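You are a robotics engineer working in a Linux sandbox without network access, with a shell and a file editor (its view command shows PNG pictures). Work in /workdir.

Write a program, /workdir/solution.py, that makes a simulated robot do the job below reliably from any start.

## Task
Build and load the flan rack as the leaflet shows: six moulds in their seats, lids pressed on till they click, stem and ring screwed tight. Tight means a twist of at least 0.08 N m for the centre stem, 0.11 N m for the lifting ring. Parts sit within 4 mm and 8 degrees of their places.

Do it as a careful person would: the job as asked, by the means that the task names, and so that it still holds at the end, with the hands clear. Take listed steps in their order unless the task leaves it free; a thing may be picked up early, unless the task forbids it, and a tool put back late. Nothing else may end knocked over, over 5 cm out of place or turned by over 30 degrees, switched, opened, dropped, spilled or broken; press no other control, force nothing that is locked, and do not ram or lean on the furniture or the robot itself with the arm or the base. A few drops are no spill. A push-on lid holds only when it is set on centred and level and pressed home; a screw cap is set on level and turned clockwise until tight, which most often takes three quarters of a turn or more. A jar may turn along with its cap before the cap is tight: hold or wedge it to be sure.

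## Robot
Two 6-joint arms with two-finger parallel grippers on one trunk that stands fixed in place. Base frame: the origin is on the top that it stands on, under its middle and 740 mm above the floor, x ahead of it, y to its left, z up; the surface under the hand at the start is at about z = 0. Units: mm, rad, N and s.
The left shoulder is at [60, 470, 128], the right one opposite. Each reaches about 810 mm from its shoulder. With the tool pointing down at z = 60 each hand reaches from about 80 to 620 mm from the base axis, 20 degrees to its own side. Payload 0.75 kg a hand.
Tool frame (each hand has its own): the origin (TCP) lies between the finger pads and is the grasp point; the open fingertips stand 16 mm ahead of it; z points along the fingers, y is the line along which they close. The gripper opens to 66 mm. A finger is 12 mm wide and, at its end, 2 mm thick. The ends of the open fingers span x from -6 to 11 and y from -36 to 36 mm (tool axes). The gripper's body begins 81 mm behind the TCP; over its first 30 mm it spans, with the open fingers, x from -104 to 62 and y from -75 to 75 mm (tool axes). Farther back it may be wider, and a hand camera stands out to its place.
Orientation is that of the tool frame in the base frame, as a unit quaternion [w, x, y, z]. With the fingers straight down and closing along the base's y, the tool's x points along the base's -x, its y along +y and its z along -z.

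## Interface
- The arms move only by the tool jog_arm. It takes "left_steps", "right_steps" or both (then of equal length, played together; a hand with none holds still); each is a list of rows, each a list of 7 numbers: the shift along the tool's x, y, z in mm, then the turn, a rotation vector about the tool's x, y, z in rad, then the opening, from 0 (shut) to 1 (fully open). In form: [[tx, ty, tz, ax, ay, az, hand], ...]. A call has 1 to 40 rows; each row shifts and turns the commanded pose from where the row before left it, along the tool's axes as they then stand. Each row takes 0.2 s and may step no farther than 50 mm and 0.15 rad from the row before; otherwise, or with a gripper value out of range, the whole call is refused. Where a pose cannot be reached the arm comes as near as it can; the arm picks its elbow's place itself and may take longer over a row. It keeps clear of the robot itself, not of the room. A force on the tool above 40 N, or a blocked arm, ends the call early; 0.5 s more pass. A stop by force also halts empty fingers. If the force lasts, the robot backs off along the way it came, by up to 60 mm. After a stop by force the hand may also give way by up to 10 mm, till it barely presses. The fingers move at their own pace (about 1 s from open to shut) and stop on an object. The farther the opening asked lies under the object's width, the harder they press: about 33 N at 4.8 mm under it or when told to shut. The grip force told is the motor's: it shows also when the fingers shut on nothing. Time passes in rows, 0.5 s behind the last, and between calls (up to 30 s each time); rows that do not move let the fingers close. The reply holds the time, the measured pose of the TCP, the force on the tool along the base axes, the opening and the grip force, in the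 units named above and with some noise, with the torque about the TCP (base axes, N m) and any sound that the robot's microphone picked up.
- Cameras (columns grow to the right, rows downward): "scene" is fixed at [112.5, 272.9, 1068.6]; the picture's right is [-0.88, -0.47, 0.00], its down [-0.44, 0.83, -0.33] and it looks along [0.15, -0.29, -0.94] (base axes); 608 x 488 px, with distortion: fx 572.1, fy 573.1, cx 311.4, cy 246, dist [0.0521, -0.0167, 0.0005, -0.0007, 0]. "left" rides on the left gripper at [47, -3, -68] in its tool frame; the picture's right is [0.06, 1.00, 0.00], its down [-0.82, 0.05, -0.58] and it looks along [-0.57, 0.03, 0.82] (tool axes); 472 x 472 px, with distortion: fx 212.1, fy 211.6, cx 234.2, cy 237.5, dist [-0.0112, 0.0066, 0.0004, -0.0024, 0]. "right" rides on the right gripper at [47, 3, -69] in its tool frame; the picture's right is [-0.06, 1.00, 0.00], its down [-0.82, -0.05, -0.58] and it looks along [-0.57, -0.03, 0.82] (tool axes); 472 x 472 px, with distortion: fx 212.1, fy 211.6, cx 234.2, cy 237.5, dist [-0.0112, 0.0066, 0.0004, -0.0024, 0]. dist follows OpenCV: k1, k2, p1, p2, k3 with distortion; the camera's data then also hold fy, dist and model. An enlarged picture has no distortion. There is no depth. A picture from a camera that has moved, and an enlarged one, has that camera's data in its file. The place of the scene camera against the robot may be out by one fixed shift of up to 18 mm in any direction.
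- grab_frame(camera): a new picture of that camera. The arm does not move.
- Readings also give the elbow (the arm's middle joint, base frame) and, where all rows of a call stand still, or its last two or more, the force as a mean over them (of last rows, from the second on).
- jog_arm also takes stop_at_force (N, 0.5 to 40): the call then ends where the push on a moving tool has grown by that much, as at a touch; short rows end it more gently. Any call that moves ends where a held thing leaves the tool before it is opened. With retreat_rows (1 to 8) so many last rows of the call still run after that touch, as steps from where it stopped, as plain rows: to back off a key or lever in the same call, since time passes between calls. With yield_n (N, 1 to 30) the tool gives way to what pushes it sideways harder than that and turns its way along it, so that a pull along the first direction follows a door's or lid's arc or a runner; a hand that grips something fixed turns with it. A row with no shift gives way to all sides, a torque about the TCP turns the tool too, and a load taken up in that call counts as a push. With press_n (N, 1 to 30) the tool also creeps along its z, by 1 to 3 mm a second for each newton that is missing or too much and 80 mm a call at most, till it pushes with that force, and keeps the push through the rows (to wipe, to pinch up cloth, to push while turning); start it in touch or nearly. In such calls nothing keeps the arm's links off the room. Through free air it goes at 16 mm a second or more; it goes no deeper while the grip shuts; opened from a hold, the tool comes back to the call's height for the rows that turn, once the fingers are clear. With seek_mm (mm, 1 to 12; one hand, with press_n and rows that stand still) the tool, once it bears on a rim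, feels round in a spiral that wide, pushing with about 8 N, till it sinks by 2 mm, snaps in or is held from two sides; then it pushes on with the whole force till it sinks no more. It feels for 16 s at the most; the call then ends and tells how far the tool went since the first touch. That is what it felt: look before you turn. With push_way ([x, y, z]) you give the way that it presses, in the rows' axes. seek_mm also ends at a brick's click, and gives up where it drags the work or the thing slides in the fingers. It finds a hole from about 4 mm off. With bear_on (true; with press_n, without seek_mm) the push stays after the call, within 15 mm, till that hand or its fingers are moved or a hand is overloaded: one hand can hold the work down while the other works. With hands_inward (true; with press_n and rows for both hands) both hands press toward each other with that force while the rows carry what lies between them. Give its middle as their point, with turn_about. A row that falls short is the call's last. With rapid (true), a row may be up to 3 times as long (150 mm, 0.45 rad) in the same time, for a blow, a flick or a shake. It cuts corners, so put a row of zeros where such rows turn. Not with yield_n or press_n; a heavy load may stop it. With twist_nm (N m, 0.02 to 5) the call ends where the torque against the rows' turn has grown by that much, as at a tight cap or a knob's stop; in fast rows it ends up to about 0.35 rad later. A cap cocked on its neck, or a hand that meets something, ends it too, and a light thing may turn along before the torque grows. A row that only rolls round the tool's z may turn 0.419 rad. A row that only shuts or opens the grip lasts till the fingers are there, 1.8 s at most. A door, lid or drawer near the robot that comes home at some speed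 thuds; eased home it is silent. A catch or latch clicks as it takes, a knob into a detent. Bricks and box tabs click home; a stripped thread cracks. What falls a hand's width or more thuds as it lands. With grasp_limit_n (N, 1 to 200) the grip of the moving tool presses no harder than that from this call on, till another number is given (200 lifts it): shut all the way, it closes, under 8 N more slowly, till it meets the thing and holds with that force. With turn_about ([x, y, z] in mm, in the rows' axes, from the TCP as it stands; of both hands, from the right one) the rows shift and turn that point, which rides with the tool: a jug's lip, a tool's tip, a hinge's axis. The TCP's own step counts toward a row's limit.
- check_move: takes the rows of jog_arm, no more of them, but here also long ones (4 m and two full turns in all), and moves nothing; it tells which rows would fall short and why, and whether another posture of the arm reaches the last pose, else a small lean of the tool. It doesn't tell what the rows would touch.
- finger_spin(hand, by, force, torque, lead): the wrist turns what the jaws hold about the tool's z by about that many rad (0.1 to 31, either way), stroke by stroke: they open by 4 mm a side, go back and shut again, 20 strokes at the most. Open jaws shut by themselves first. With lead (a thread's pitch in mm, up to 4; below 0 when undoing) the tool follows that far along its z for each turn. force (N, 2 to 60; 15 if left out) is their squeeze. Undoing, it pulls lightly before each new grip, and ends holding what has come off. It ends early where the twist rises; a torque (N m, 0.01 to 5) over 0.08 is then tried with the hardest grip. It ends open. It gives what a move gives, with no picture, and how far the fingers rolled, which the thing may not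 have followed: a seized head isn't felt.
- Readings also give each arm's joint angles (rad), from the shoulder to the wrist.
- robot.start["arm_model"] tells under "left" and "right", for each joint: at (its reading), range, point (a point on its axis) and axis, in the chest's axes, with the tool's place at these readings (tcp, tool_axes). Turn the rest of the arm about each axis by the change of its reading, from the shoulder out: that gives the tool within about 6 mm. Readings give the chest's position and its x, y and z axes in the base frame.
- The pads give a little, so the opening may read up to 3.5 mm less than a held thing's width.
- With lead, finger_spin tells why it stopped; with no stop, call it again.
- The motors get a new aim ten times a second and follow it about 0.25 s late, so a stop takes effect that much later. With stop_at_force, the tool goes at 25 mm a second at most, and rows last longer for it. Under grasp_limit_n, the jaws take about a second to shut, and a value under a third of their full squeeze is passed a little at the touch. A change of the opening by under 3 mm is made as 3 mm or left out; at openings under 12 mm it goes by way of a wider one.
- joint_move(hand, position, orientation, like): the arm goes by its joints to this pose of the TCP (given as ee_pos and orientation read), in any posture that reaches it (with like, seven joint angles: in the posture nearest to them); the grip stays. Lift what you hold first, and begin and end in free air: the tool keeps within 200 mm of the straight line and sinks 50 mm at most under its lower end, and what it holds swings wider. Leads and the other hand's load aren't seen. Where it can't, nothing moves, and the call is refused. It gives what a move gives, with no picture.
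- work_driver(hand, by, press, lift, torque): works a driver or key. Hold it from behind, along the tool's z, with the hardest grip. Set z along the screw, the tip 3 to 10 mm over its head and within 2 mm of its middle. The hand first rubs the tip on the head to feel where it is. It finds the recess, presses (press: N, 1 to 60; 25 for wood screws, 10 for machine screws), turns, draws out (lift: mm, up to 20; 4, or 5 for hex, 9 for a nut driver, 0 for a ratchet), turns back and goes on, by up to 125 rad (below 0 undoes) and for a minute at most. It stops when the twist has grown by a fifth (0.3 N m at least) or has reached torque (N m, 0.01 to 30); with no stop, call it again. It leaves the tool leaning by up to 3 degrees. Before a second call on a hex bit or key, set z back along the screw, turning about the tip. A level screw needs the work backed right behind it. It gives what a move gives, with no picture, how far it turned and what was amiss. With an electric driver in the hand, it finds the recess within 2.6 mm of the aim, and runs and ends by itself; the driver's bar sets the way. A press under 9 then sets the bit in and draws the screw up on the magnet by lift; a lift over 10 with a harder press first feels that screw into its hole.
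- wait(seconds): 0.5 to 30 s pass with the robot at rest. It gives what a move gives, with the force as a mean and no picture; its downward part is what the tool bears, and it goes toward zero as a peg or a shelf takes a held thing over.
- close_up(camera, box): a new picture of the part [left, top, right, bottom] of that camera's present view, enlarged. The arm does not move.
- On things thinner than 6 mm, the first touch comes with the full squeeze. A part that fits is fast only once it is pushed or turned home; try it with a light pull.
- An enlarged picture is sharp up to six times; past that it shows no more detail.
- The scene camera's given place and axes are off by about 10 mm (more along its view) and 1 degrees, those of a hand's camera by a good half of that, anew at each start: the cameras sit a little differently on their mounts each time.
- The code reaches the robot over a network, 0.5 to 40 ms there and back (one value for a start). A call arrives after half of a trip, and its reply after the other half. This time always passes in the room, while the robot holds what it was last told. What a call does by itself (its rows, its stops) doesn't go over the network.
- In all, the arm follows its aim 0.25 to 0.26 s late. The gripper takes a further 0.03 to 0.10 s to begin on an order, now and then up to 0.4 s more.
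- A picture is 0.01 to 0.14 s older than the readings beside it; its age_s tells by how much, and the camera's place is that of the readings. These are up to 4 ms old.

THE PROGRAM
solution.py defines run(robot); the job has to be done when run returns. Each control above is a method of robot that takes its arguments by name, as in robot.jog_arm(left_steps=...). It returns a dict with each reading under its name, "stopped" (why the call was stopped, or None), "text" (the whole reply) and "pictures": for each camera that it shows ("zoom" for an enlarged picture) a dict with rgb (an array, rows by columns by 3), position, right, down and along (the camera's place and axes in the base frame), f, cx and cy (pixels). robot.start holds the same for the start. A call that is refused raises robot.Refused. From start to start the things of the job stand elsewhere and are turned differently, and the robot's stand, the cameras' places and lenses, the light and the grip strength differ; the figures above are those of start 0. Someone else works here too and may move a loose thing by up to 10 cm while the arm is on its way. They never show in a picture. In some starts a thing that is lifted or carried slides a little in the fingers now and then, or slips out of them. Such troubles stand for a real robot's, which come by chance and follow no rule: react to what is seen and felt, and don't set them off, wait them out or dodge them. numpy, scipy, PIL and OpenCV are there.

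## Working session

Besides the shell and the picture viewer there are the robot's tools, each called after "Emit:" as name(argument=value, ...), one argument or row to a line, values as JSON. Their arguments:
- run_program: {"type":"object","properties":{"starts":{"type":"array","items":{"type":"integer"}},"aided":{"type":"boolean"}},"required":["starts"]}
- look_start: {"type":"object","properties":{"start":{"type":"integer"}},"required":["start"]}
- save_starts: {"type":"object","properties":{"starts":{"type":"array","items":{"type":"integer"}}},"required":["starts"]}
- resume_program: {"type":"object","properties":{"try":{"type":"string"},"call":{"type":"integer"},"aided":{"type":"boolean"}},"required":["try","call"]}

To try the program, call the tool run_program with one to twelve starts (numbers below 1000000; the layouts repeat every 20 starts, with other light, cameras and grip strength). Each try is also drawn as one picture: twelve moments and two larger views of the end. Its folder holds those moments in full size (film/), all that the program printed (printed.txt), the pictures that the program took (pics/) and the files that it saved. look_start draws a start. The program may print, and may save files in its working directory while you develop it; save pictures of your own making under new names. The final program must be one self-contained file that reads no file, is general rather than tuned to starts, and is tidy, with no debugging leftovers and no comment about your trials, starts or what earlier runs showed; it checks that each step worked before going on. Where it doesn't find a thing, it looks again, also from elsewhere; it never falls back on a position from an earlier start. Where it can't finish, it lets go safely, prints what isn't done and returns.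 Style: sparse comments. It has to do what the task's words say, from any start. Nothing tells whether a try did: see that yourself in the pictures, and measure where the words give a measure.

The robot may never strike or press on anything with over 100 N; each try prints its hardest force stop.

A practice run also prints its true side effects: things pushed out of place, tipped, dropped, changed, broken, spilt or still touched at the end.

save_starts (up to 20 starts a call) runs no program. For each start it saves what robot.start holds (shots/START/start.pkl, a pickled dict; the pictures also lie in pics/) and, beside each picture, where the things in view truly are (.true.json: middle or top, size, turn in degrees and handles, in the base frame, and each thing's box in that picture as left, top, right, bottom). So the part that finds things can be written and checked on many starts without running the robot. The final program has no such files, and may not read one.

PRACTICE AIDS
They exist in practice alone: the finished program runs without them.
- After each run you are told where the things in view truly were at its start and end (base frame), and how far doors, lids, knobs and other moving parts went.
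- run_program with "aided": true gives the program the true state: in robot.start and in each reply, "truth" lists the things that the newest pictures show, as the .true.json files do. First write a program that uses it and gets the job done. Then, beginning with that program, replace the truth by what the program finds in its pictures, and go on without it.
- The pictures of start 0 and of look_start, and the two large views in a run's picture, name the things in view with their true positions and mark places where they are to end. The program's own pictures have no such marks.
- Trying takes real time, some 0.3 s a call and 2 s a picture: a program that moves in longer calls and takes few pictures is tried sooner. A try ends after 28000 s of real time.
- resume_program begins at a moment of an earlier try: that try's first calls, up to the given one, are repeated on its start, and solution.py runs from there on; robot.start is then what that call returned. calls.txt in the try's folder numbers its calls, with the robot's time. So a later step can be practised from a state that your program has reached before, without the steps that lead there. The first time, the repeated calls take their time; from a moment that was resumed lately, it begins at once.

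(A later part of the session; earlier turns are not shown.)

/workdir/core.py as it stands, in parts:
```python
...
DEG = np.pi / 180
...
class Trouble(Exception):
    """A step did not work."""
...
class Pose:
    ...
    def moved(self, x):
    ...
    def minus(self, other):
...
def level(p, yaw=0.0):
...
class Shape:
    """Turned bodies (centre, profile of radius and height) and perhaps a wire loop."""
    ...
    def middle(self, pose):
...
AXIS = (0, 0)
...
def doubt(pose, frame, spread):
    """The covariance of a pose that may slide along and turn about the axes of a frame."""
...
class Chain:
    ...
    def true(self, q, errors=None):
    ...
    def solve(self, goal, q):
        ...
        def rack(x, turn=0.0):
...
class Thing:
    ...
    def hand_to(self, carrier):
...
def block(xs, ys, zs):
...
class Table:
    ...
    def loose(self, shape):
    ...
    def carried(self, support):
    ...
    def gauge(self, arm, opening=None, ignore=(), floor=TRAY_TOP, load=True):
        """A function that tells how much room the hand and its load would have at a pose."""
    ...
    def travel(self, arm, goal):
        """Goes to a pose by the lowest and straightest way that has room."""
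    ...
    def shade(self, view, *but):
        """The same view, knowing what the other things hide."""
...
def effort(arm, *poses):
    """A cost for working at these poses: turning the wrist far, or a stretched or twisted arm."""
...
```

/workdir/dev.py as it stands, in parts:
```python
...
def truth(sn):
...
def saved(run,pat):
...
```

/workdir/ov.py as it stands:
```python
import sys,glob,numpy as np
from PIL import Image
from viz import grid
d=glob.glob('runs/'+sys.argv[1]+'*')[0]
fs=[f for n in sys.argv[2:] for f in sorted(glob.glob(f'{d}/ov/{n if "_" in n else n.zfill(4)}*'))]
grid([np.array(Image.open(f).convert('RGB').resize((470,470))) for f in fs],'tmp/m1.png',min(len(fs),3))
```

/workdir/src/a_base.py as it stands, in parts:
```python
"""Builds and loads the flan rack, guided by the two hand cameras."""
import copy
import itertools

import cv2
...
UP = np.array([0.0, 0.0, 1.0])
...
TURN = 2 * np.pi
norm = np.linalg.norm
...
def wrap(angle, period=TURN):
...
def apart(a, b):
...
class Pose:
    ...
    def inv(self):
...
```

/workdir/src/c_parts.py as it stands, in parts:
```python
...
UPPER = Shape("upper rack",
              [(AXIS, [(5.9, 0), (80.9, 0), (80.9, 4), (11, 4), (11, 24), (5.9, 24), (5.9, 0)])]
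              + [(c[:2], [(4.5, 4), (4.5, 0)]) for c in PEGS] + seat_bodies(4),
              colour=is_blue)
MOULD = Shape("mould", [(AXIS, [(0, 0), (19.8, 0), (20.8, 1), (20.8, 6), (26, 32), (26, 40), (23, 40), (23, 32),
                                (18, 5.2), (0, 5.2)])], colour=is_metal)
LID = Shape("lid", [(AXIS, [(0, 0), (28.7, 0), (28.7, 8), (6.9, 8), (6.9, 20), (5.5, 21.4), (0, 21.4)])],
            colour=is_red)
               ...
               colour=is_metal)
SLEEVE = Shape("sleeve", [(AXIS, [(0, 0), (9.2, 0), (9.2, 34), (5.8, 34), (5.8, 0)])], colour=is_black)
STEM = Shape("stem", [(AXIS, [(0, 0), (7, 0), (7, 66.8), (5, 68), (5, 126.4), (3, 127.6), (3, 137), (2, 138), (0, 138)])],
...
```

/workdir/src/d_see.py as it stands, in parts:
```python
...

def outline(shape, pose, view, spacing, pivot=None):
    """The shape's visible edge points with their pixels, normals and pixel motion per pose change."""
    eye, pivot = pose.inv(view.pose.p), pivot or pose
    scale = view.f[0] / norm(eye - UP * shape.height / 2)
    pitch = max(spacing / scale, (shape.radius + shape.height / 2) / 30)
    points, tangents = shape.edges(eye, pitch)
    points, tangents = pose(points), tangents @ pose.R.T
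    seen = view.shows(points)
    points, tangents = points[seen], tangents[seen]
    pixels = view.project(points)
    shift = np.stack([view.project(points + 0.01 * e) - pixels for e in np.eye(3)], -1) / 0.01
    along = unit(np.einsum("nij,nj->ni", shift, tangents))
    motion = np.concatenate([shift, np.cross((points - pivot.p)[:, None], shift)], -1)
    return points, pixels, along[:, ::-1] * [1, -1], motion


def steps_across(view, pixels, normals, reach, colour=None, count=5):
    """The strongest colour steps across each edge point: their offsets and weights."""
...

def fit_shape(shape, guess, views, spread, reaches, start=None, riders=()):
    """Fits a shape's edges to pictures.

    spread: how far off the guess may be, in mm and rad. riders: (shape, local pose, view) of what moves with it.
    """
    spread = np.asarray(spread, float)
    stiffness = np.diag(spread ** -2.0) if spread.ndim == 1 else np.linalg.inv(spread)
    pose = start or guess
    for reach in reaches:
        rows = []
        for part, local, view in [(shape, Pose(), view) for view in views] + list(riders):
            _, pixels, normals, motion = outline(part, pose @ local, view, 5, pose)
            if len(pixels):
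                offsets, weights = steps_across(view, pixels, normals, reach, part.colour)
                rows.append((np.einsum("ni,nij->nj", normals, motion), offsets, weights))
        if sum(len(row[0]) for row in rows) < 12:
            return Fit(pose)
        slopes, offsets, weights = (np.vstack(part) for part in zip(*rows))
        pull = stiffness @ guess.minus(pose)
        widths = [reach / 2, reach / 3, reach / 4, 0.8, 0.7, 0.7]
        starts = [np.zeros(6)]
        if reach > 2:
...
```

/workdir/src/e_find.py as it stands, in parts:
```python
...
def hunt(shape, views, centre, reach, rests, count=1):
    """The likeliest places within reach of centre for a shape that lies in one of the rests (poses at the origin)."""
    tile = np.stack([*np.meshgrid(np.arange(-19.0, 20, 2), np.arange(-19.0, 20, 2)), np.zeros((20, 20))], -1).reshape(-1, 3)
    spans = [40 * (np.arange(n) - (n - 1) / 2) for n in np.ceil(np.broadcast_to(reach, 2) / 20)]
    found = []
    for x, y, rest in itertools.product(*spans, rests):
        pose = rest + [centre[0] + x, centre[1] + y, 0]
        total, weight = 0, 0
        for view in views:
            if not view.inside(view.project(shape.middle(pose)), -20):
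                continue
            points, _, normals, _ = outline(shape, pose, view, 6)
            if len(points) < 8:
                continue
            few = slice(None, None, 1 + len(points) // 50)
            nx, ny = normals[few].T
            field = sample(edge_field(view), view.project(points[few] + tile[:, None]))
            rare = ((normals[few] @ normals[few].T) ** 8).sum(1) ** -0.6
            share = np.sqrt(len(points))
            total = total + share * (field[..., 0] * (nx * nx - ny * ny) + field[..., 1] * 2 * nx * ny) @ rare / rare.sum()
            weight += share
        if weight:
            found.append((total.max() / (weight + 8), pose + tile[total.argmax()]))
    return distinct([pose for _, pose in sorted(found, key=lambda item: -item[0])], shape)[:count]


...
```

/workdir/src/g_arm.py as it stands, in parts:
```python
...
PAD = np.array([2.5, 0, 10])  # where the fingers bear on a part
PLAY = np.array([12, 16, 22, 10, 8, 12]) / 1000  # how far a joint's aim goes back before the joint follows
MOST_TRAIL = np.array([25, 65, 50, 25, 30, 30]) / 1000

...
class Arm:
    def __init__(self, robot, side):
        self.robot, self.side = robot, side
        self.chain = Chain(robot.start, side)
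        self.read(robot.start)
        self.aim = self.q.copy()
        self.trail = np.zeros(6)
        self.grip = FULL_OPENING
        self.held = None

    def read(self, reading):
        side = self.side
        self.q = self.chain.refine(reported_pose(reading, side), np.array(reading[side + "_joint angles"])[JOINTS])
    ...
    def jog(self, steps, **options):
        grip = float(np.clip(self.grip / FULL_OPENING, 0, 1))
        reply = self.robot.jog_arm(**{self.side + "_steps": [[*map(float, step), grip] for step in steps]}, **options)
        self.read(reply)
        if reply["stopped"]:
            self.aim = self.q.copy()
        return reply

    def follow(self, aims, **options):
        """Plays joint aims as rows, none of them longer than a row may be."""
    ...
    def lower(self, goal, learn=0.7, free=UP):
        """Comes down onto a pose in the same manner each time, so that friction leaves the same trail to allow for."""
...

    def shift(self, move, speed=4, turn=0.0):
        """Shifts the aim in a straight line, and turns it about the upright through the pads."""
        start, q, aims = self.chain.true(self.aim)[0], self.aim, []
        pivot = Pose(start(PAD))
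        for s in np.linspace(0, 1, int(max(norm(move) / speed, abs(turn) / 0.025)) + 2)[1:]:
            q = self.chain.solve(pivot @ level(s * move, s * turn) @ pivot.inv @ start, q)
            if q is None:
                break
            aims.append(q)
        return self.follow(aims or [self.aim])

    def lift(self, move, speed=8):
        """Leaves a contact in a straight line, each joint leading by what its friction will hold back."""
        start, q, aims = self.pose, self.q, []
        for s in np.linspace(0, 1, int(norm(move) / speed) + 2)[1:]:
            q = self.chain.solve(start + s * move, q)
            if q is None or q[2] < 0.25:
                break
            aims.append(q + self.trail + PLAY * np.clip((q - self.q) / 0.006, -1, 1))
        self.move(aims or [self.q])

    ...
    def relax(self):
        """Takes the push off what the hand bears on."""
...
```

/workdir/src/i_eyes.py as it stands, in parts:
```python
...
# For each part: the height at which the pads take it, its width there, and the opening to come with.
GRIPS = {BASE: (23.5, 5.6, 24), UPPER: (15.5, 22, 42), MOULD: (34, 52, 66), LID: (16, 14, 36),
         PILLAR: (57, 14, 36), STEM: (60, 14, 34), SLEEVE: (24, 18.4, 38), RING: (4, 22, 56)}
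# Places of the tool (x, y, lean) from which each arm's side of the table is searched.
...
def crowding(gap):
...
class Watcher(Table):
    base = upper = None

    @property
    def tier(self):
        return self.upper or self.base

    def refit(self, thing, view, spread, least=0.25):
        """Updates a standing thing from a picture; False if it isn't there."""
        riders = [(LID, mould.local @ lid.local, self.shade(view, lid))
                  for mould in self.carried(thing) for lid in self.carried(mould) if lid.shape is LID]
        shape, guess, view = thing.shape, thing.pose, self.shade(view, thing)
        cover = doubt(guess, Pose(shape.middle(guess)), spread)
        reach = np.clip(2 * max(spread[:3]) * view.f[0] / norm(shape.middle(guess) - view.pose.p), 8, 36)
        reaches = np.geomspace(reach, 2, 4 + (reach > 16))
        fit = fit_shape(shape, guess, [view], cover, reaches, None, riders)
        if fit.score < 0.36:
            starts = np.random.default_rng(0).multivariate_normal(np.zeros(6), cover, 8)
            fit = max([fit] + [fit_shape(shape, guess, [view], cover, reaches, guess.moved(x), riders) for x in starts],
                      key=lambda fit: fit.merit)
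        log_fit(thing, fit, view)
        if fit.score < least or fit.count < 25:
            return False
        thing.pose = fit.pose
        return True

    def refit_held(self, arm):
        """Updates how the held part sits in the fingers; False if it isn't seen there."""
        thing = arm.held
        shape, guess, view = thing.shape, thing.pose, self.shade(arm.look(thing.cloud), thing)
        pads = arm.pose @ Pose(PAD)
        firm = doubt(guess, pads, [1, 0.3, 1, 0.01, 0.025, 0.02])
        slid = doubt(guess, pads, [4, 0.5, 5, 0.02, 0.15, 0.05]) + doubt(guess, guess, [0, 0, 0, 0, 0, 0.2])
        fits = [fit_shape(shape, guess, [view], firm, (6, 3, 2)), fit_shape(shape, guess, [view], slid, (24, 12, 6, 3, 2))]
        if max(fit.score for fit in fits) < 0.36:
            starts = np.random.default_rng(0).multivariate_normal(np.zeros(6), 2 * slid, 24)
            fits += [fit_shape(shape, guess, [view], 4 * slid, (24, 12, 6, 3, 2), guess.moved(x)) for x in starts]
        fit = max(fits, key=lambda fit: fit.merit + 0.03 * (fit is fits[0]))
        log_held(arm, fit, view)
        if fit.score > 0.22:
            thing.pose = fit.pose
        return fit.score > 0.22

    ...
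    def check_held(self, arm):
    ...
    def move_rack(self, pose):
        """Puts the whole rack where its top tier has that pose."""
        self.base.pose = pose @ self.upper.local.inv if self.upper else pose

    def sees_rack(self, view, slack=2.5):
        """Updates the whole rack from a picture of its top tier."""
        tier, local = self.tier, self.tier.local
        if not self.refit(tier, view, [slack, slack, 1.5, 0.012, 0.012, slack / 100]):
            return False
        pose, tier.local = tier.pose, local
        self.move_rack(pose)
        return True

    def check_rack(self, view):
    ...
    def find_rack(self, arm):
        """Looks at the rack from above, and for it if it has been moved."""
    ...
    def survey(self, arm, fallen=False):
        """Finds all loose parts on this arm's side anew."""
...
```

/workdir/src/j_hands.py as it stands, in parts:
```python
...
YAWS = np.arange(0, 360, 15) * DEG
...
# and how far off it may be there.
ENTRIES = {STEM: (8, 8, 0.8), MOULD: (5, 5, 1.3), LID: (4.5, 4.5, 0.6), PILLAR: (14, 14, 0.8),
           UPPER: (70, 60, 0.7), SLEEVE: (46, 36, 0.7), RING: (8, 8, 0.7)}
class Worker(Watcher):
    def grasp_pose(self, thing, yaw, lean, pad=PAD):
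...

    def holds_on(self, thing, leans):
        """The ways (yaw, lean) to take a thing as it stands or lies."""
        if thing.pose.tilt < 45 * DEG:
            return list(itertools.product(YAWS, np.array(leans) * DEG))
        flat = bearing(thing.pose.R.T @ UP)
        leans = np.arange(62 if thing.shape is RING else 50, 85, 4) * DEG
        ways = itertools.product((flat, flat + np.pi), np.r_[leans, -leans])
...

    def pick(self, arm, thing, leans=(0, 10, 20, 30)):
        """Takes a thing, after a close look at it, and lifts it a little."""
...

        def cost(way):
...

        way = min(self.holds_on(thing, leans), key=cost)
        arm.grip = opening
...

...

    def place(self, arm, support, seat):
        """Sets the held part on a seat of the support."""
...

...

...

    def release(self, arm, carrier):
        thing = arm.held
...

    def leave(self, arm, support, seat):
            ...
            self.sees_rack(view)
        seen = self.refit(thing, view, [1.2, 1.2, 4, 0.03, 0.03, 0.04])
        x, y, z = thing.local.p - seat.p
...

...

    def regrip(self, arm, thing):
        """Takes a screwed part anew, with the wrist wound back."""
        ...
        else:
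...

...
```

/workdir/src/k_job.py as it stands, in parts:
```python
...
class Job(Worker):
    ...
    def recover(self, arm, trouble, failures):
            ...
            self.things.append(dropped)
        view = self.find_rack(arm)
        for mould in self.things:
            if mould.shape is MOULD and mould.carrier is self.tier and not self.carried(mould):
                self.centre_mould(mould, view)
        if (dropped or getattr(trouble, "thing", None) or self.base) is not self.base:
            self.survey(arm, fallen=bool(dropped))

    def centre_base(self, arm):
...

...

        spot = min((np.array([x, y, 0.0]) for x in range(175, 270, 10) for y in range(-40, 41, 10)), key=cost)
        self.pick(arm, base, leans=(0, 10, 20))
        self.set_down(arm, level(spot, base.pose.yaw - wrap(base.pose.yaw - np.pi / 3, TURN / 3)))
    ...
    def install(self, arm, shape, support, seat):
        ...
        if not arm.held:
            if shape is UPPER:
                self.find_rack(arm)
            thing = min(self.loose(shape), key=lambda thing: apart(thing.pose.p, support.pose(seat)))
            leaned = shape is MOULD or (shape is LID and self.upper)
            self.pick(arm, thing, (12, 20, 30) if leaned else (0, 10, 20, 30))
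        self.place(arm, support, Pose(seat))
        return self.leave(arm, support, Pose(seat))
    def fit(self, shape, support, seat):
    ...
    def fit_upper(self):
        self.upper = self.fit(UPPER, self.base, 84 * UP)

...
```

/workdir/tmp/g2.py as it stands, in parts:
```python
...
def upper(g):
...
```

```bash
cd /workdir; grep -E "held (upper|footed)" runs/02[1-4]*/log.txt | sed -E 's/runs.//; s/.log.txt//; s/\[ +/[/g; s/ +/ /g; s/ moved.*open/ /' | cut -c1-110 | head -50; grep -B1 -E "held upper" runs/02[34]*/log.txt | grep "lift.*34" | sed -E 's/runs.//; s/.log.txt//; s/\[ +/[/g; s/ +/ /g'; grep -h -A3 '^ *51[56]' runs/024_start18/calls.txt | cut -c1-250 | head
```

```text
022_start1: 114 held footed rack True ['0.64/464', '0.64/464'] pad [1.8 0.2 9.3] axis [0.5 -0.1]  5.2
022_start5: 111 held footed rack True ['0.54/459', '0.54/459'] pad [1.9 0.0 10.0] axis [0.7 0.1]  5.2
022_start5: 424 held upper rack True ['0.56/553', '0.56/553'] pad [1.6 -0.0 9.6] axis [-9.7 -0.1]  21.0
022_start5: 426 held upper rack True ['0.58/553', '0.58/553'] pad [1.6 -0.1 9.6] axis [-9.7 -0.1]  21.0
022_start5: 428 held upper rack True ['0.57/553', '0.57/553'] pad [1.6 -0.1 9.6] axis [-9.7 -0.1]  21.0
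023_start0: 99 held footed rack True ['0.55/514', '0.55/514'] pad [3.5 -0.0 8.1] axis [0.4 0.2]  5.2
023_start0: 417 held upper rack True ['0.57/522', '0.57/522'] pad [3.4 0.2 8.9] axis [0.0 0.3]  21.3
023_start0: 419 held upper rack True ['0.54/523', '0.54/522'] pad [3.4 0.2 8.8] axis [0.1 0.3]  21.3
023_start0: 421 held upper rack True ['0.57/523', '0.57/522'] pad [3.4 0.2 8.8] axis [0.1 0.2]  21.3
023_start1: 103 held footed rack True ['0.64/464', '0.64/464'] pad [2.0 0.2 10.2] axis [0.2 -0.0]  5.2
023_start1: 413 held upper rack True ['0.53/570', '0.53/570'] pad [3.3 -0.1 10.4] axis [-9.8 0.1]  21.1
023_start1: 415 held upper rack True ['0.54/570', '0.54/570'] pad [3.3 -0.2 10.4] axis [-9.8 -0.0]  21.1
023_start1: 417 held upper rack True ['0.56/570', '0.56/570'] pad [3.3 -0.2 10.3] axis [-9.8 -0.0]  21.1
023_start1: 425 held upper rack True ['0.31/565', '0.55/570'] pad [3.2 -0.2 10.0] axis [-10.8 -0.1]  20.7
023_start13: 112 held footed rack True ['0.54/421', '0.54/420'] pad [2.2 0.6 10.0] axis [0.5 -0.3]  5.2
023_start13: 416 held upper rack True ['0.64/582', '0.64/582'] pad [1.0 -0.0 8.8] axis [0.5 -0.1]  21.1
023_start13: 418 held upper rack True ['0.60/582', '0.60/582'] pad [1.0 -0.0 8.8] axis [0.6 -0.1]  21.1
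023_start13: 420 held upper rack True ['0.60/582', '0.60/582'] pad [1.0 -0.0 8.8] axis [0.6 -0.1]  21.1
023_start5: 105 held footed rack True ['0.55/462', '0.55/462'] pad [2.9 -0.0 8.2] axis [0.4 0.1]  5.2
023_start5: 448 held upper rack True ['0.57/550', '0.57/550'] pad [1.0 -0.0 9.6] axis [-9.5 0.4]  21.0
023_start5: 450 held upper rack True ['0.57/550', '0.58/550'] pad [1.0 -0.0 9.6] axis [-9.5 0.4]  21.0
023_start5: 452 held upper rack True ['0.57/552', '0.57/552'] pad [1.0 -0.0 9.6] axis [-9.5 0.4]  21.0
024_start0: 97 held footed rack 0.55/515 pad [3.0 -0.1 8.1] axis [0.4 0.2]  5.2
024_start0: 459 held upper rack 0.57/519 pad [1.9 0.3 8.4] axis [0.6 0.2]  21.3
024_start0: 461 held upper rack 0.57/519 pad [1.9 0.3 8.4] axis [0.7 0.2]  21.3
024_start0: 463 held upper rack 0.58/519 pad [1.9 0.3 8.4] axis [0.7 0.2]  21.3
024_start0: 471 held upper rack 0.57/521 pad [1.8 0.3 8.0] axis [-2.3 -0.5]  21.1
024_start0: 478 held upper rack SLID 0.56/544 pad [2.2 0.3 7.6] axis [-4.6 -0.3]  20.7
024_start1: 99 held footed rack 0.63/464 pad [2.0 0.2 10.7] axis [0.4 -0.0]  5.2
024_start10: 101 held footed rack 0.51/333 pad [2.8 0.1 9.3] axis [1.0 -0.3]  5.1
024_start13: 97 held footed rack 0.54/417 pad [2.3 0.6 8.9] axis [0.5 -0.3]  5.2
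024_start13: 543 held upper rack 0.62/578 pad [2.5 -0.1 9.5] axis [0.5 -0.2]  21.1
024_start13: 545 held upper rack 0.60/576 pad [2.5 -0.1 9.5] axis [0.5 -0.3]  21.1
024_start13: 547 held upper rack 0.61/576 pad [2.5 -0.1 9.5] axis [0.5 -0.3]  21.1
024_start13: 568 held upper rack SLID 0.61/574 pad [2.5 -0.1 8.6] axis [-0.2 -0.4]  20.7
024_start18: 94 held footed rack 0.49/428 pad [2.9 0.2 8.4] axis [0.2 0.2]  5.2
024_start18: 517 held upper rack 0.64/538 pad [3.0 0.9 8.2] axis [0.8 0.2]  21.2
024_start18: 585 held upper rack 0.65/480 pad [2.6 0.9 10.1] axis [0.4 0.8]  20.8
024_start18: 587 held upper rack SLID 0.69/496 pad [2.8 0.9 16.1] axis [0.2 -0.2]  20.8
024_start18: 589 held upper rack 0.68/496 pad [2.8 0.9 16.0] axis [0.2 -0.2]  20.8
024_start18: 601 held upper rack 0.69/490 pad [3.1 0.9 15.7] axis [-2.4 0.5]  20.8
024_start18: 614 held upper rack SLID 0.67/456 pad [3.9 0.9 13.7] axis [-8.3 0.2]  20.8
024_start18: 624 held upper rack SLID 0.68/482 pad [5.2 0.8 20.2] axis [-11.0 1.1]  20.8
024_start7: 99 held footed rack 0.48/403 pad [0.4 0.6 8.4] axis [0.4 -0.1]  5.3
024_start7: 510 held upper rack 0.54/487 pad [2.0 -0.3 10.8] axis [-10.0 -0.2]  21.2
024_start7: 512 held upper rack 0.57/485 pad [1.9 -0.3 10.8] axis [-10.0 -0.2]  21.2
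024_start7: 514 held upper rack 0.57/486 pad [1.9 -0.3 10.8] axis [-10.0 -0.3]  21.2
023_start0- 416 lift right [0.0 0.0 34.0] miss [-0.3 -1.0 -6.9]
023_start1- 412 lift right [0.0 0.0 34.0] miss [-1.1 -1.6 -9.5]
023_start13- 415 lift right [0.0 0.0 34.0] miss [-1.7 -2.0 -11.5]
023_start5- 447 lift right [0.0 0.0 34.0] miss [-0.5 -0.9 -11.9]
024_start0- 458 lift right [0.0 0.0 34.0] miss [-0.5 -1.2 -6.2]
024_start13- 542 lift right [0.0 0.0 34.0] miss [-2.2 -2.7 -10.8]
024_start18- 516 lift right [0.0 0.0 34.0] miss [-0.6 -2.2 -11.5]
024_start18- 584 lift right [0.0 0.0 34.0] miss [-2.1 -4.6 -19.4]
024_start7- 509 lift right [0.0 0.0 34.0] miss [-0.6 -1.0 -9.0]
515 806.4 s jog_arm
516 808.2 s jog_arm
517 808.2 s close_up
518 812.9 s jog_arm
519 813.6 s jog_arm
```

```bash
cd /workdir; cat > tmp/slid.py <<'E'
import sys,re,glob,numpy as np
for d in sorted(sum([glob.glob('runs/'+a+'*') for a in sys.argv[1:]],[])):
    out=[];first=None;n=0;state=0
    for l in open(d+'/log.txt'):
        w=l.split()
        if len(w)<3: continue
        if w[1]=='lift' and '34.0]' in l: state=1
        if w[1]=='held' and state:
            m=re.search(r'pad \[(.*?)\] axis \[(.*?)\]',l);v=np.array((m.group(1)+' '+m.group(2)).split(),float)
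            if state==1:
                first=v;n+=1
                if abs(v[0]-2.5)>2.5 or abs(v[2]-9.5)>2.7: out.append(f'{w[0]} {w[2]} first{v}')
                state=2
            else:
                if np.abs(v-first).max()>1.5: out.append(f'{w[0]} {w[2]} d{(v-first).round(1)}')
                state=0
        if 'left the tool' in l and 'TROUBLE' in l: out.append(w[0]+' OUT')
    print(d,n,out)
E
python3 -m tmp.slid 022 023 024
```

```text
runs/022_start0 0 []
runs/022_start1 0 []
runs/022_start5 0 []
runs/023_start0 19 []
runs/023_start1 18 ['451 sleeve first[  1.2  -0.   12.4 -47.1   0.4]', '453 sleeve d[ 1.9 -0.3 -2.3  0.  -0.4]']
runs/023_start13 19 []
runs/023_start5 16 ['501 ring first[  1.2   0.2   6.2 -52.5   0.6]', '503 ring d[-2.2 -0.4  3.   1.4 -0.5]']
runs/024_start0 21 ['535 ring d[-1.4  0.1  1.6  0.6 -0.3]']
runs/024_start1 15 []
runs/024_start10 10 ['425 pillar d[ 1.3 -0.4 -1.8  1.4 -0.4]']
runs/024_start13 20 []
runs/024_start18 14 ['518 OUT', '551 OUT', '587 upper d[ 0.2  0.   6.  -0.2 -1. ]']
runs/024_start7 23 []
```

```bash
cd /workdir; cp -r src tmp/src024; python3 - <<'E'
import re
def sub(f,a,b):
    s=open(f).read();assert s.count(a)==1,(f,a,s.count(a));open(f,'w').write(s.replace(a,b))
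f='src/d_see.py'
sub(f,'def outline(shape, pose, view, spacing, pivot=None):','def outline(shape, pose, view, spacing):')
sub(f,'eye, pivot = pose.inv(view.pose.p), pivot or pose','eye = pose.inv(view.pose.p)')
sub(f,'(points - pivot.p)','(points - pose.p)')
sub(f,'''def fit_shape(shape, guess, views, spread, reaches, start=None, riders=()):
    """Fits a shape's edges to pictures.

    spread: how far off the guess may be, in mm and rad. riders: (shape, local pose, view) of what moves with it.
    """''','''def fit_shape(shape, guess, views, spread, reaches, start=None):
    """Fits a shape's edges to pictures; spread is how far off the guess may be, in mm and rad."""''')
sub(f,'''        for part, local, view in [(shape, Pose(), view) for view in views] + list(riders):
            _, pixels, normals, motion = outline(part, pose @ local, view, 5, pose)
            if len(pixels):
                offsets, weights = steps_across(view, pixels, normals, reach, part.colour)''','''        for view in views:
            _, pixels, normals, motion = outline(shape, pose, view, 5)
            if len(pixels):
                offsets, weights = steps_across(view, pixels, normals, reach, shape.colour)''')
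f='src/i_eyes.py'
sub(f,'''        riders = [(LID, mould.local @ lid.local, self.shade(view, lid))
                  for mould in self.carried(thing) for lid in self.carried(mould) if lid.shape is LID]
''','')
sub(f,'cover, reaches, None, riders)','cover, reaches)')
sub(f,'guess.moved(x), riders) for x in starts]','guess.moved(x)) for x in starts]')
sub(f,'''        self.base.pose = pose @ self.upper.local.inv if self.upper else pose

    def sees_rack(self, view, slack=2.5):
        """Updates the whole rack from a picture of its top tier."""
        tier, local = self.tier, self.tier.local
        if not self.refit(tier, view, [slack, slack, 1.5, 0.012, 0.012, slack / 100]):
            return False
        pose, tier.local = tier.pose, local
        self.move_rack(pose)
        return True
''','''        self.base.pose = level([*pose.p[:2], 0], pose.yaw - (self.upper.local.yaw if self.upper else 0))

    def sees_rack(self, view, slack=2.5):
        """Updates the whole rack from a picture of its top tier."""
        tier, local = self.tier, self.tier.local
        if not self.refit(tier, view, [slack, slack, 0.15, 0.0015, 0.0015, slack / 100]):
            return False
        pose, tier.local = tier.pose, local
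        self.move_rack(pose)
        return True

    def centre_mould(self, mould, view):
        """Measures where, within the play of its seat, a mould stands."""
        if self.refit(mould, view, [1.2, 1.2, 0.1, 0.002, 0.002, 0.01]):
            mould.local = level([*mould.local.p[:2], DECK[mould.carrier.shape]], mould.local.yaw)
''')
sub(f,'UPPER: (15.5, 22, 42)','UPPER: (12.5, 22, 34)')
f='src/g_arm.py'
sub(f,'''MOST_TRAIL =''','''STIFFNESS = np.array([230, 230, 210, 55, 80, 15]) * 1000  # N mm per rad
MOST_TRAIL =''')
s=open(f).read()
a=s.index('    def shift(self');b=s.index('    def lift(self')
s=s[:a]+'''    def bear_down(self, start, depth, force=0.0, turn=0.0):
        """Aims that far below an earlier aim, turned about the upright through the pads, and adds a downward force."""
        pose = self.chain.true(start)[0]
        pivot = Pose(pose(PAD))
        aim = self.chain.solve(pivot @ level(-depth * UP, turn) @ pivot.inv @ pose, start)
        if aim is None:
            raise Trouble(f"the {self.side} arm can't get there")
        aim = aim - force * self.chain.true(self.q)[1][2] / STIFFNESS
        change = self.chain.true(aim)[0].minus(self.chain.true(self.aim)[0])
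        return self.follow(np.linspace(self.aim, aim, int(max(norm(change[:3]) / 2.5, norm(change[3:]) / 0.025)) + 2)[1:])

'''+s[b:]
open(f,'w').write(s)
E
grep -n "shift(" src/*.py; grep -n "outline(" src/*.py | head -20; cat src/e_find.py | sed -n 1,200p
```

```text
src/j_hands.py:130:            arm.shift(-step * UP, speed=2.5)
src/j_hands.py:147:        arm.shift(0 * UP, turn=wrap(support.pose.yaw - thing.pose.yaw, TURN / 3))
src/j_hands.py:153:                arm.shift(0 * UP, turn=turn)
src/j_hands.py:160:            reply = arm.shift(-3 * UP, speed=1.5)
src/j_hands.py:219:        arm.shift(-4 * UP)
src/d_see.py:63:def outline(shape, pose, view, spacing):
src/d_see.py:131:            _, pixels, normals, motion = outline(shape, pose, view, 5)
src/e_find.py:6:    _, pixels, normals, _ = outline(shape, pose, view, 7)
src/e_find.py:83:            points, _, normals, _ = outline(shape, pose, view, 6)


# ---------------------------------------------------------------- finding things

def quick_score(shape, pose, view):
    _, pixels, normals, _ = outline(shape, pose, view, 7)
    if len(pixels) < 12:
        return 0.0
    return match(np.zeros(len(pixels)), *steps_across(view, pixels, normals, 3, shape.colour), 2.5)[1].mean()


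def find_plates(view, height):
    """Poses of round blue plates at about that height, from their rims; the camera's pose may be rough."""
    blue = is_blue(cv2.GaussianBlur(view.rgb, (0, 0), 1.0)).astype(np.uint8)
    for contour in cv2.findContours(blue, cv2.RETR_EXTERNAL, cv2.CHAIN_APPROX_NONE)[0]:
        if cv2.contourArea(contour) < 2500:
            continue
        pixels = contour[::2, 0].astype(float)
        rim = view.at_height(pixels, height)
        inward = unit(np.cross(UP, np.roll(rim, -4, 0) - np.roll(rim, 4, 0)))
        votes = rim + BASE.radius * inward
        free = view.inside(pixels) & (norm(rim - view.pose.p, axis=1) < 600)
        for _ in range(2):
            close = (norm(votes[:, None] - votes, axis=2) < 20) & free & free[:, None]
            chosen = close[close.sum(1).argmax()]
            if chosen.sum() < 30:
                break
            free &= ~chosen
            yield fit_rim(view, pixels[chosen], votes[chosen].mean(0))


def find_racks(view, wanted):
    """Fits of the empty footed or upper rack, the best first."""
    found = []
    for plate in find_plates(view, 14):
        fits = {}
        for shape, top in DECK.items():
            guesses = [plate @ level(-top * UP, yaw) for yaw in np.arange(0, 120, 8) * DEG]
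            guess = max(guesses, key=lambda pose: quick_score(shape, pose, view))
            fits[shape] = fit_shape(shape, guess, [view], [5, 5, 8, 0.06, 0.06, 0.08], (8, 5, 3, 2))
        pins = fits[BASE].pose(np.array([0 * UP, *PEGS]) + 26 * UP)
        bright = (view.colours(pins).min(1) > 100) & view.shows(pins)
        shape = BASE if fits[BASE].score + 0.03 * (bright.sum() - 1.5) > fits[UPPER].score else UPPER
        if shape is wanted and fits[shape].score > 0.33 and fits[shape].count > 150:
            found.append(fits[shape])
    return sorted(found, key=lambda fit: -fit.merit)


def fit_rim(view, pixels, centre):
    rays = view.ray(pixels)

    def misses(x):
        plate = Pose(centre).moved(np.r_[x, 0])
        eye, d = plate.inv(view.pose.p), rays @ plate.R
        return np.r_[norm(eye[:2] - d[:, :2] * eye[2] / d[:, 2:], axis=1) - BASE.radius, x[2] / 8, x[3:] / 0.05]

    x = least_squares(misses, np.zeros(5), loss="cauchy", f_scale=2, x_scale=[1, 1, 1, 0.01, 0.01], max_nfev=20).x
    return Pose(centre).moved(np.r_[x, 0])


def edge_field(view):
    """Each pixel's edge direction as a double-angle vector, about as long for faint edges as for strong ones."""
    if view.field is None:
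        smooth = cv2.GaussianBlur(view.rgb, (0, 0), 0.9)
        gx, gy = (cv2.Sobel(smooth, -1, k, 1 - k, scale=1 / 8) for k in (1, 0))
        xx, xy, yy = (gx * gx).sum(2), (gx * gy).sum(2), (gy * gy).sum(2)
        view.field = cv2.GaussianBlur(np.dstack([xx - yy, 2 * xy]) / (xx + yy + 9)[..., None], (0, 0), 1.0)
        view.field[[0, -1]] = view.field[:, [0, -1]] = 0
    return view.field


def hunt(shape, views, centre, reach, rests, count=1):
    """The likeliest places within reach of centre for a shape that lies in one of the rests (poses at the origin)."""
    tile = np.stack([*np.meshgrid(np.arange(-19.0, 20, 2), np.arange(-19.0, 20, 2)), np.zeros((20, 20))], -1).reshape(-1, 3)
    spans = [40 * (np.arange(n) - (n - 1) / 2) for n in np.ceil(np.broadcast_to(reach, 2) / 20)]
    found = []
    for x, y, rest in itertools.product(*spans, rests):
        pose = rest + [centre[0] + x, centre[1] + y, 0]
        total, weight = 0, 0
        for view in views:
            if not view.inside(view.project(shape.middle(pose)), -20):
                continue
            points, _, normals, _ = outline(shape, pose, view, 6)
            if len(points) < 8:
                continue
            few = slice(None, None, 1 + len(points) // 50)
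            nx, ny = normals[few].T
            field = sample(edge_field(view), view.project(points[few] + tile[:, None]))
            rare = ((normals[few] @ normals[few].T) ** 8).sum(1) ** -0.6
            share = np.sqrt(len(points))
            total = total + share * (field[..., 0] * (nx * nx - ny * ny) + field[..., 1] * 2 * nx * ny) @ rare / rare.sum()
            weight += share
        if weight:
            found.append((total.max() / (weight + 8), pose + tile[total.argmax()]))
    return distinct([pose for _, pose in sorted(found, key=lambda item: -item[0])], shape)[:count]


def distinct(poses, shape):
    kept = []
    for pose in poses:
        if all(apart(pose.p, other.p) > shape.radius or pose.axis @ other.axis < 0.9 for other in kept):
            kept.append(pose)
    return kept


def colour_spots(shape, views, centre, reach, count):
    """Places on the table where a small patch of the shape's colour stands alone."""
    xs, ys = (np.arange(c - r, c + r, 3.0) for c, r in zip(centre, np.broadcast_to(reach, 2)))
    grid = np.stack([*np.meshgrid(xs, ys), np.full((len(ys), len(xs)), 14.0)], -1)
    hits, looks = 0.0, 0.5
    for view in views:
        seen = view.shows(grid.reshape(-1, 3)).reshape(grid.shape[:2])
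        hits = hits + seen * shape.colour(sample(view.rgb, view.project(grid)))
        looks = looks + seen
    share = (hits / looks).astype(np.float32)
    merit = cv2.GaussianBlur(share, (0, 0), 3) - 1.5 * cv2.GaussianBlur(share, (0, 0), 12)
    peaks = (merit == cv2.dilate(merit, np.ones((15, 15)))) & (merit > 0.02)
    return list(grid[peaks][np.argsort(-merit[peaks])[:count]])


def lying(shape, count):
    """The shape on its side, turned all round, with its middle over the origin."""
    girth = shape.rings[:, 2].max()
    turns = [rot(UP * yaw) @ rot([np.pi / 2, 0, 0]) for yaw in np.arange(count) * TURN / count]
    return [Pose((girth + 5) * UP - R[:, 2] * shape.height / 2, R) for R in turns]


def overlap(shape, pose, other_shape, other_pose):
    """Whether two parts would stand in each other, seen from above."""
    def spine(shape, pose):
        girth = shape.rings[:, 2].max()
        return pose(np.linspace(0.1, 0.9, 9)[:, None] * shape.height * UP)[:, :2], girth

    (a, ra), (b, rb) = spine(shape, pose), spine(other_shape, other_pose)
    return norm(a[:, None] - b, axis=2).min() < 0.75 * (ra + rb)


def detect(shape, views, centre, reach, count, taken=(), fallen=False):
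    """Fits of the shape in a region, clear of the (shape, pose) pairs that are taken, the best first."""
    standing = [Pose(), Pose(TRAY_TOP * UP)]
    if shape in (BASE, UPPER):
        guesses = [fit.pose for view in views for fit in find_racks(view, shape)]
    elif shape in (RING, SLEEVE):
        guesses = [pose for spot in colour_spots(shape, views, centre, reach, 4)
                   for pose in hunt(shape, views, spot, 20, lying(shape, 24) + standing, 3)]
    else:
        guesses = hunt(shape, views, centre, reach, standing, count + 12)
        if fallen:
            others = [Pose((shape.height + 4) * UP, rot([np.pi, 0, 0]))] if shape in (LID, MOULD) else []
            guesses += hunt(shape, views, centre, reach, others + lying(shape, 24) * (shape is not LID), count + 8)
    fits = []
    for guess in guesses:
        if not any(overlap(shape, guess, *other) for other in taken):
            tip = 0.03 if guess.tilt < 0.01 and shape in (PILLAR, STEM, SLEEVE) else 0.15
            spread = doubt(guess, Pose(shape.middle(guess)), [3, 3, 3, tip, tip, 0.15])
            fits.append(fit_shape(shape, guess, views, spread, (7, 4, 2)))
    kept = []
    for fit in sorted(fits, key=lambda fit: -fit.merit):
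        if not any(overlap(shape, fit.pose, shape, other.pose) for other in kept):
            kept.append(fit)
    return kept[:count]
```

```bash
cd /workdir; python3 - <<'E'
from dev import *
seen=set()
for s in (0,1,2):
  for t in truth(s):
    if t['name'] not in seen: seen.add(t['name']);print(t['name'],t['size'],t['centre'],t.get('foot_top_z'))
E
grep -E "sleeve" runs/024_start7/log.txt | sed -E 's/\[ +/[/g; s/ +/ /g' | cut -c1-140; python3 ov.py 024_start7 0556_fit_sleeve 0540_held
```

```text
footed flan rack [162.0, 162.0, 30.0] [307.0, 53.0, 15.0] [0.0, 30.0]
pillar [14.0, 14.0, 77.0] [285.0, 190.0, 47.0] [8.0, 85.0]
upper flan rack [160.0, 162.0, 24.0] [402.0, -151.0, 20.0] [8.0, 32.0]
flan mould [52.0, 52.0, 40.0] [280.0, 365.0, 28.0] [8.0, 48.0]
stem sleeve [19.0, 18.0, 34.0] [374.0, -266.0, 25.0] [8.0, 42.0]
mould lid [59.0, 59.0, 21.0] [302.0, -377.0, 19.0] [8.0, 29.0]
 sleeve [444.8 -232.9 8.2] t0.6 y0 
 532 refit sleeve 0.63/168 [444.3 -233.4 11.3] t0.7 y0 moved [-0.5 -0.5 3.1] [0.3 0.2 0.0]
 534 refit sleeve 0.64/160 [444.3 -233.7 11.1] t0.7 y0 moved [0.1 -0.3 -0.2] [0.0 -0.0 0.0]
 538 held sleeve 0.49/123 pad [2.0 -0.1 11.1] axis [-0.1 -0.2] moved [-0.1 -0.0 1.4] [-0.2 -0.0 -0.2] open 17.7
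 540 held sleeve 0.49/128 pad [2.0 -0.1 11.1] axis [-0.2 -0.1] moved [0.1 0.0 0.0] [0.0 0.1 -1.1] open 17.7
 543 held sleeve 0.45/128 pad [2.1 -0.1 11.0] axis [-0.2 -0.2] moved [0.1 0.0 -0.1] [-0.0 0.0 -0.4] open 17.7
 556 refit sleeve 0.59/107 [214.9 -2.6 110.5] t0.6 y44 moved [-0.1 -0.6 2.6] [0.4 0.0 -0.0]
 556 seated sleeve [-0.6 -0.2 2.6] 0.3871211092791521
 557 CHECKPOINT sleeve t=878
```

View /workdir/tmp/m1.png

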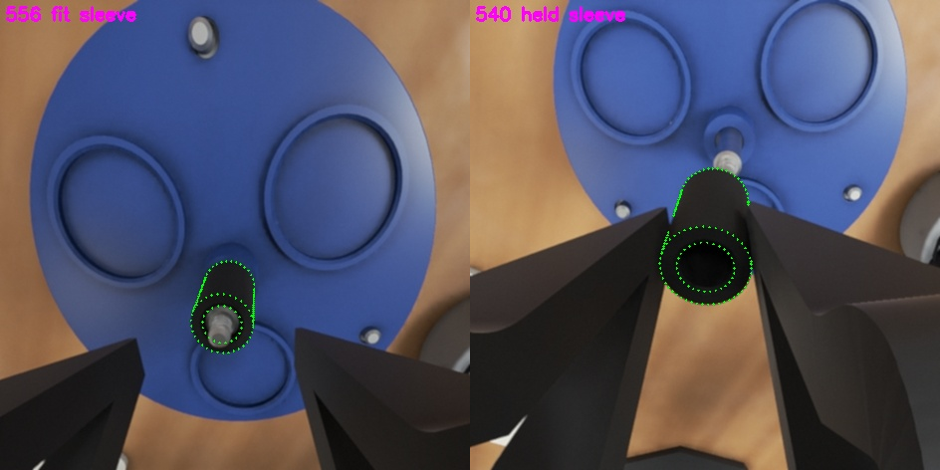

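```bash
cd /workdir; cat > tmp/slv.py <<'E'
from dev import *
S=[s for r in ('024_start7','024_start0','024_start13') for s in saved(r,'*fit_sleeve')]
for r,ri in ((9.2,5.8),(9.35,5.8),(9.45,5.9),(9.55,6.0)):
    sh=Shape("sleeve", [(AXIS, [(0, 0), (r, 0), (r, 34), (ri, 34), (ri, 0)])], colour=is_black);o=[]
    for _,pose,v in S:
        f=fit_shape(sh,pose,[v],doubt(pose,Pose(sh.middle(pose)),[2,2,4,.05,.05,.05]),(8,4,2,2));o.append(f'{f.score:.2f} z{sh.middle(f.pose)[2]:.1f} t{f.pose.tilt/DEG:.0f}')
    print(r,' | '.join(o))
E
python3 -m tmp.slv
```

```text
9.2 0.63 z28.4 t1 | 0.64 z28.1 t1 | 0.59 z127.5 t1 | 0.66 z31.7 t1 | 0.65 z29.5 t1 | 0.65 z28.4 t1 | 0.60 z129.0 t1 | 0.64 z21.5 t0 | 0.64 z21.0 t1 | 0.60 z128.7 t1
9.35 0.65 z26.5 t0 | 0.66 z26.4 t0 | 0.60 z125.9 t0 | 0.67 z28.5 t0 | 0.66 z27.6 t1 | 0.65 z27.0 t1 | 0.62 z127.3 t0 | 0.66 z19.7 t0 | 0.66 z19.5 t0 | 0.61 z127.2 t0
9.45 0.65 z25.3 t0 | 0.66 z25.3 t0 | 0.59 z124.8 t0 | 0.67 z26.3 t0 | 0.66 z26.3 t0 | 0.65 z26.0 t0 | 0.62 z126.2 t0 | 0.66 z18.5 t0 | 0.66 z18.5 t0 | 0.60 z126.1 t0
9.55 0.64 z24.1 t0 | 0.65 z24.2 t0 | 0.58 z123.7 t0 | 0.66 z24.2 t0 | 0.66 z25.0 t0 | 0.65 z25.1 t0 | 0.62 z125.1 t0 | 0.65 z17.2 t0 | 0.65 z17.4 t0 | 0.60 z125.1 t0
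```

```bash
cd /workdir; python3 - <<'E'
def sub(f,a,b):
    s=open(f).read();assert s.count(a)==1,(f,a,s.count(a));open(f,'w').write(s.replace(a,b))
sub('src/c_parts.py','[(0, 0), (9.2, 0), (9.2, 34), (5.8, 34), (5.8, 0)]','[(0, 0), (9.5, 0), (9.5, 34), (6, 34), (6, 0)]')
sub('src/i_eyes.py','SLEEVE: (24, 18.4, 38)','SLEEVE: (24, 19, 38)')
sub('src/a_base.py','import copy\n','import copy\nimport functools\n')
f='src/g_arm.py'
sub(f,'''        self.held = None

''','''        self.held = None
        self.clicks = 0

''')
sub(f,'''        self.read(reply)
        if reply["stopped"]:''','''        self.read(reply)
        self.clicks += any(word in reply["text"] for word in ("snap", "click"))
        if reply["stopped"]:''')
f='src/j_hands.py'
s=open(f).read()
s=s.replace('LID: (4.5, 4.5, 0.6)','LID: (6, 4.5, 0.6)')
a=s.index('    def pick(self');b=s.index('        way = min(self.holds_on')
s=s[:a]+'''    def pick(self, arm, thing, target=None):
        """Takes a thing, after a close look at it, in a way that suits its target, and lifts it a little."""
        height, _, opening = GRIPS[thing.shape]
        room = self.gauge(arm, opening, ignore=[thing], floor=-30)

        @functools.cache
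        def later(lean):
            local = self.grasp_pose(thing, 0, lean).inv @ thing.pose
            return min(self.way_in(arm, thing, local, target, YAWS[::2])[0], 500) if target else 0

        def cost(way):
            poses = [self.grasp_pose(thing, *way) + rise * UP for rise in (0, 20, 45)]
            return (effort(arm, *poses[::2]) + crowding(min(map(room, poses)))
                    + 30 * abs(way[1]) + 8 * (way[1] < 0) + later(way[1]))

'''+s[b:]
s=s.replace('way = min(self.holds_on(thing, leans), key=cost)','way = min(self.holds_on(thing), key=cost)')
s=s.replace('''    def holds_on(self, thing, leans):
        """The ways (yaw, lean) to take a thing as it stands or lies."""
        if thing.pose.tilt < 45 * DEG:
            return list(itertools.product(YAWS, np.array(leans) * DEG))
''','''    def holds_on(self, thing):
        """The ways (yaw, lean) to take a thing as it stands or lies."""
        if thing.pose.tilt < 45 * DEG:
            # A wide part is taken leaning, so that the camera sees past it.
            leans = (13, 21, 30, 38) if thing.shape in (MOULD, LID) else (0, 10, 20, 30)
            return list(itertools.product(YAWS, np.array(leans) * DEG))
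''')
a=s.index('    def place(self');b=s.index('    def release(self')
s=s[:a]+'''    def outward(self, thing, target):
        """On the upper tier a part comes in from the side, past the ring."""
        return (target.p - self.base.pose.p) * [0.3, 0.3, 0] * bool(self.upper) * (thing.shape in (MOULD, LID))

    def way_in(self, arm, thing, local, target, yaws):
        """The cost and the yaw of the best way to bring a part, held so, onto its target."""
        first, close, _ = ENTRIES[thing.shape]
        room = self.gauge(arm, GRIPS[thing.shape][2], ignore=[thing], floor=0, load=False)

        def cost(yaw):
            home = target @ level(0 * UP, yaw) @ local.inv
            poses = [home, home + (close + 20) * UP, home + (first + 36) * UP + self.outward(thing, target)]
            return effort(arm, *poses) + crowding(min(map(room, poses)))

        return min((cost(yaw), yaw) for yaw in yaws)

    def place(self, arm, support, seat):
        """Sets the held part on a seat of the support."""
        thing, held_at = arm.held, arm.held.local.axis
        first, close, slack = ENTRIES[thing.shape]

        def tool(height, bias=0):
            return support.pose @ seat @ level(height * UP + bias, yaw) @ thing.local.inv

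        def offset():
            return (support.pose @ seat).inv(thing.pose.p)

        def look():
            self.check_held(arm)
            if thing.local.axis @ held_at < np.cos(12 * DEG):
                raise Trouble(f"the {thing.shape.name} has turned in the fingers")
            if thing.shape is not UPPER:
                view = arm.look(self.tier.cloud)
                self.check_rack(view)
                if support.shape is MOULD:
                    self.centre_mould(support, view)

        if norm(offset()[:2]) < 4 and offset()[2] < close and self.push_home(arm, support, seat):
            return
        outward = self.outward(thing, support.pose @ seat)
        cost, yaw = self.way_in(arm, thing, thing.local, support.pose @ seat, YAWS[::8] if thing.shape is UPPER else YAWS)
        log("yaw", yaw / DEG, cost)
        self.travel(arm, tool(first + 32) + outward)
        look()
        arm.lower(tool(first + 18) + outward, 1, outward)
        # Each miss makes the spot that was tried less likely to be the right one.
        spots = block(np.arange(-4, 4.1, 0.25), np.arange(-4, 4.1, 0.25), [0])
        odds = np.exp(-0.5 * (norm(spots, axis=1) / 1.2) ** 2)
        for _ in range(12):
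            look()
            bias = spots[odds.argmax()]
            for attempt in range(7):
                arm.lower(tool(close + 4, bias), free=outward)
                tried = offset()
                if apart(tried, bias) < slack + 0.1 * attempt and close + 1 < tried[2] < close + 7:
                    break
            log("offset", attempt, tried, bias)
            if self.push_home(arm, support, seat):
                return
            log("STUCK", thing.shape.name, offset())
            odds *= 1 - 0.65 * np.exp(-0.5 * (norm(spots - tried * [1, 1, 0], axis=1) / 0.9) ** 2)
            arm.relax()
            arm.lift((first + 18 - offset()[2]) * UP)
        raise Trouble(f"the {thing.shape.name} doesn't go into its place")

    def sink(self, arm, height, rim=0.0):
        """Lowers the held part till its height is gone or it sticks, gently near the rim; gives the height left."""
        start, top, force = arm.aim, height(), 0
        lead = np.clip(top - rim + 3, 4, 9)
        while height() > 1.2 and force <= (15 if 4 < height() < rim - 4 else 6):
            before = height()
            arm.bear_down(start, top - before + min(lead, before + 2), force)
            gain = before - height()
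            log("sink", round(before, 1), round(height(), 1), round(lead, 1), force)
            # An aim far ahead of a stuck part would push it sideways, so force takes the place of lead.
            lead, force = (7, 0) if gain > 0.7 * lead else (2.5, 3 if gain > 1 else force + 3)
        return height()

    def push_home(self, arm, support, seat):
        thing, clicks = arm.held, arm.clicks
        rim = ENTRIES[thing.shape][1]

        def height():
            return (support.pose @ seat).inv(thing.pose.p)[2]

        if thing.shape is LID:
            return self.sink(arm, height, rim) < 3.7 and self.snap(arm, clicks)
        if thing.shape is not UPPER:
            return self.sink(arm, height, rim) < 3.2
        if self.sink(arm, lambda: height() - 13, rim - 13) > 3:
            return False
        arm.bear_down(arm.aim, 0, turn=wrap(support.pose.yaw - thing.pose.yaw, TURN / 3))
        # If the upper rack lands on the pillars' pins, it is turned to and fro till they find their holes.
        self.sink(arm, height, 9)
        for turn in np.array([2.5, -5, 7.5, -10, 12.5, -15]) * DEG:
            if height() > 3.2:
                log("JIGGLE", height())
                arm.bear_down(arm.aim, 0, turn=turn)
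                if height() < 7:
                    self.sink(arm, height, 11)
        return height() < 3.2

    def snap(self, arm, clicks):
        """Pushes down, a little harder each time, till one more click has been heard."""
        start = arm.aim
        for force in range(3, 40, 3):
            if arm.clicks == clicks:
                reply = arm.bear_down(start, 0, force)
                log("press", force, arm.pose(PAD), reply[arm.side + "_ft_force"])
                if reply["stopped"] or reply[arm.side + "_ft_force"][2] > 35:
                    break
        return arm.clicks > clicks

'''+s[b:]
a=s.index('        seen = self.refit(thing, view, [1.2');b=s.index('    def regrip(self')
s=s[:a]+'''        # The upper rack hides the rest, and may have dragged it along.
        play = 10 if thing.shape is UPPER else 3
        seen = self.refit(thing, view, [0.4 * play, 0.4 * play, 4, 0.03, 0.03, 0.04])
        pose, (x, y, z) = thing.pose, thing.local.p - seat.p
        log("seated", thing.shape.name, thing.local.p - seat.p, thing.local.tilt / DEG)
        if not seen or np.hypot(x, y) > play or z > 3.5 or thing.local.tilt > 4 * DEG:
            thing.hand_to(None)
            raise Trouble(f"the {thing.shape.name} is not in its place")
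        thing.local = seat @ level(0 * UP, thing.local.yaw)
        if thing.shape is MOULD:
            self.centre_mould(thing, view)
        if thing.shape is UPPER:
            self.upper = thing
            self.move_rack(pose)
        return thing

'''+s[b:]
s=s.replace('arm.shift(-4 * UP)','arm.bear_down(arm.aim, 4)')
open(f,'w').write(s)
f='src/k_job.py'
sub(f,'self.pick(arm, base, leans=(0, 10, 20))','self.pick(arm, base)')
sub(f,'''            if shape is UPPER:
                self.find_rack(arm)
            thing = min(self.loose(shape), key=lambda thing: apart(thing.pose.p, support.pose(seat)))
            leaned = shape is MOULD or (shape is LID and self.upper)
            self.pick(arm, thing, (12, 20, 30) if leaned else (0, 10, 20, 30))
''','''            if shape is UPPER and not self.covered:
                self.find_rack(arm)
            thing = min(self.loose(shape), key=lambda thing: apart(thing.pose.p, support.pose(seat)))
            self.pick(arm, thing, support.pose @ Pose(seat))
''')
sub(f,'self.upper = self.fit(UPPER, self.base, 84 * UP)','self.fit(UPPER, self.base, 84 * UP)')
sub(f,'''        view = self.find_rack(arm)
        for mould in self.things:
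            if mould.shape is MOULD and mould.carrier is self.tier and not self.carried(mould):
                self.centre_mould(mould, view)
        if (dropped or getattr(trouble, "thing", None) or self.base) is not self.base:
            self.survey(arm, fallen=bool(dropped))
''','''        if not self.covered:
            self.find_rack(arm)
        missed = dropped or (trouble.thing if isinstance(trouble, Lost) else None)
        if missed and missed is not self.base:
            self.survey(arm, fallen=bool(dropped))
''')
sub('src/i_eyes.py','''    def refit(self, thing''','''    @property
    def covered(self):
        """Whether the upper rack lies loose on the footed one and hides it."""
        return any(apart(rack.pose.p, self.base.pose.p) < 40 for rack in self.loose(UPPER))

    def refit(self, thing''')
E
./build.sh; cat build.sh; python3 -c "import core"; sed -n '/def set_down/,/def outward/p' src/j_hands.py
```

```text
#!/bin/bash
cd /workdir; cat src/[a-z]_*.py > core.py
    def set_down(self, arm, pose):
        """Sets the held part down loose."""
        thing = arm.held
        goal = pose @ thing.local.inv
        self.travel(arm, goal + 36 * UP)
        arm.lower(goal + 18 * UP, learn=1)
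        arm.lower(goal + 3 * UP)
        self.sink(arm, lambda: thing.pose.p[2] - pose.p[2] + 3)
        self.release(arm, None)
        arm.lift(60 * UP, speed=15)

    def outward(self, thing, target):
```

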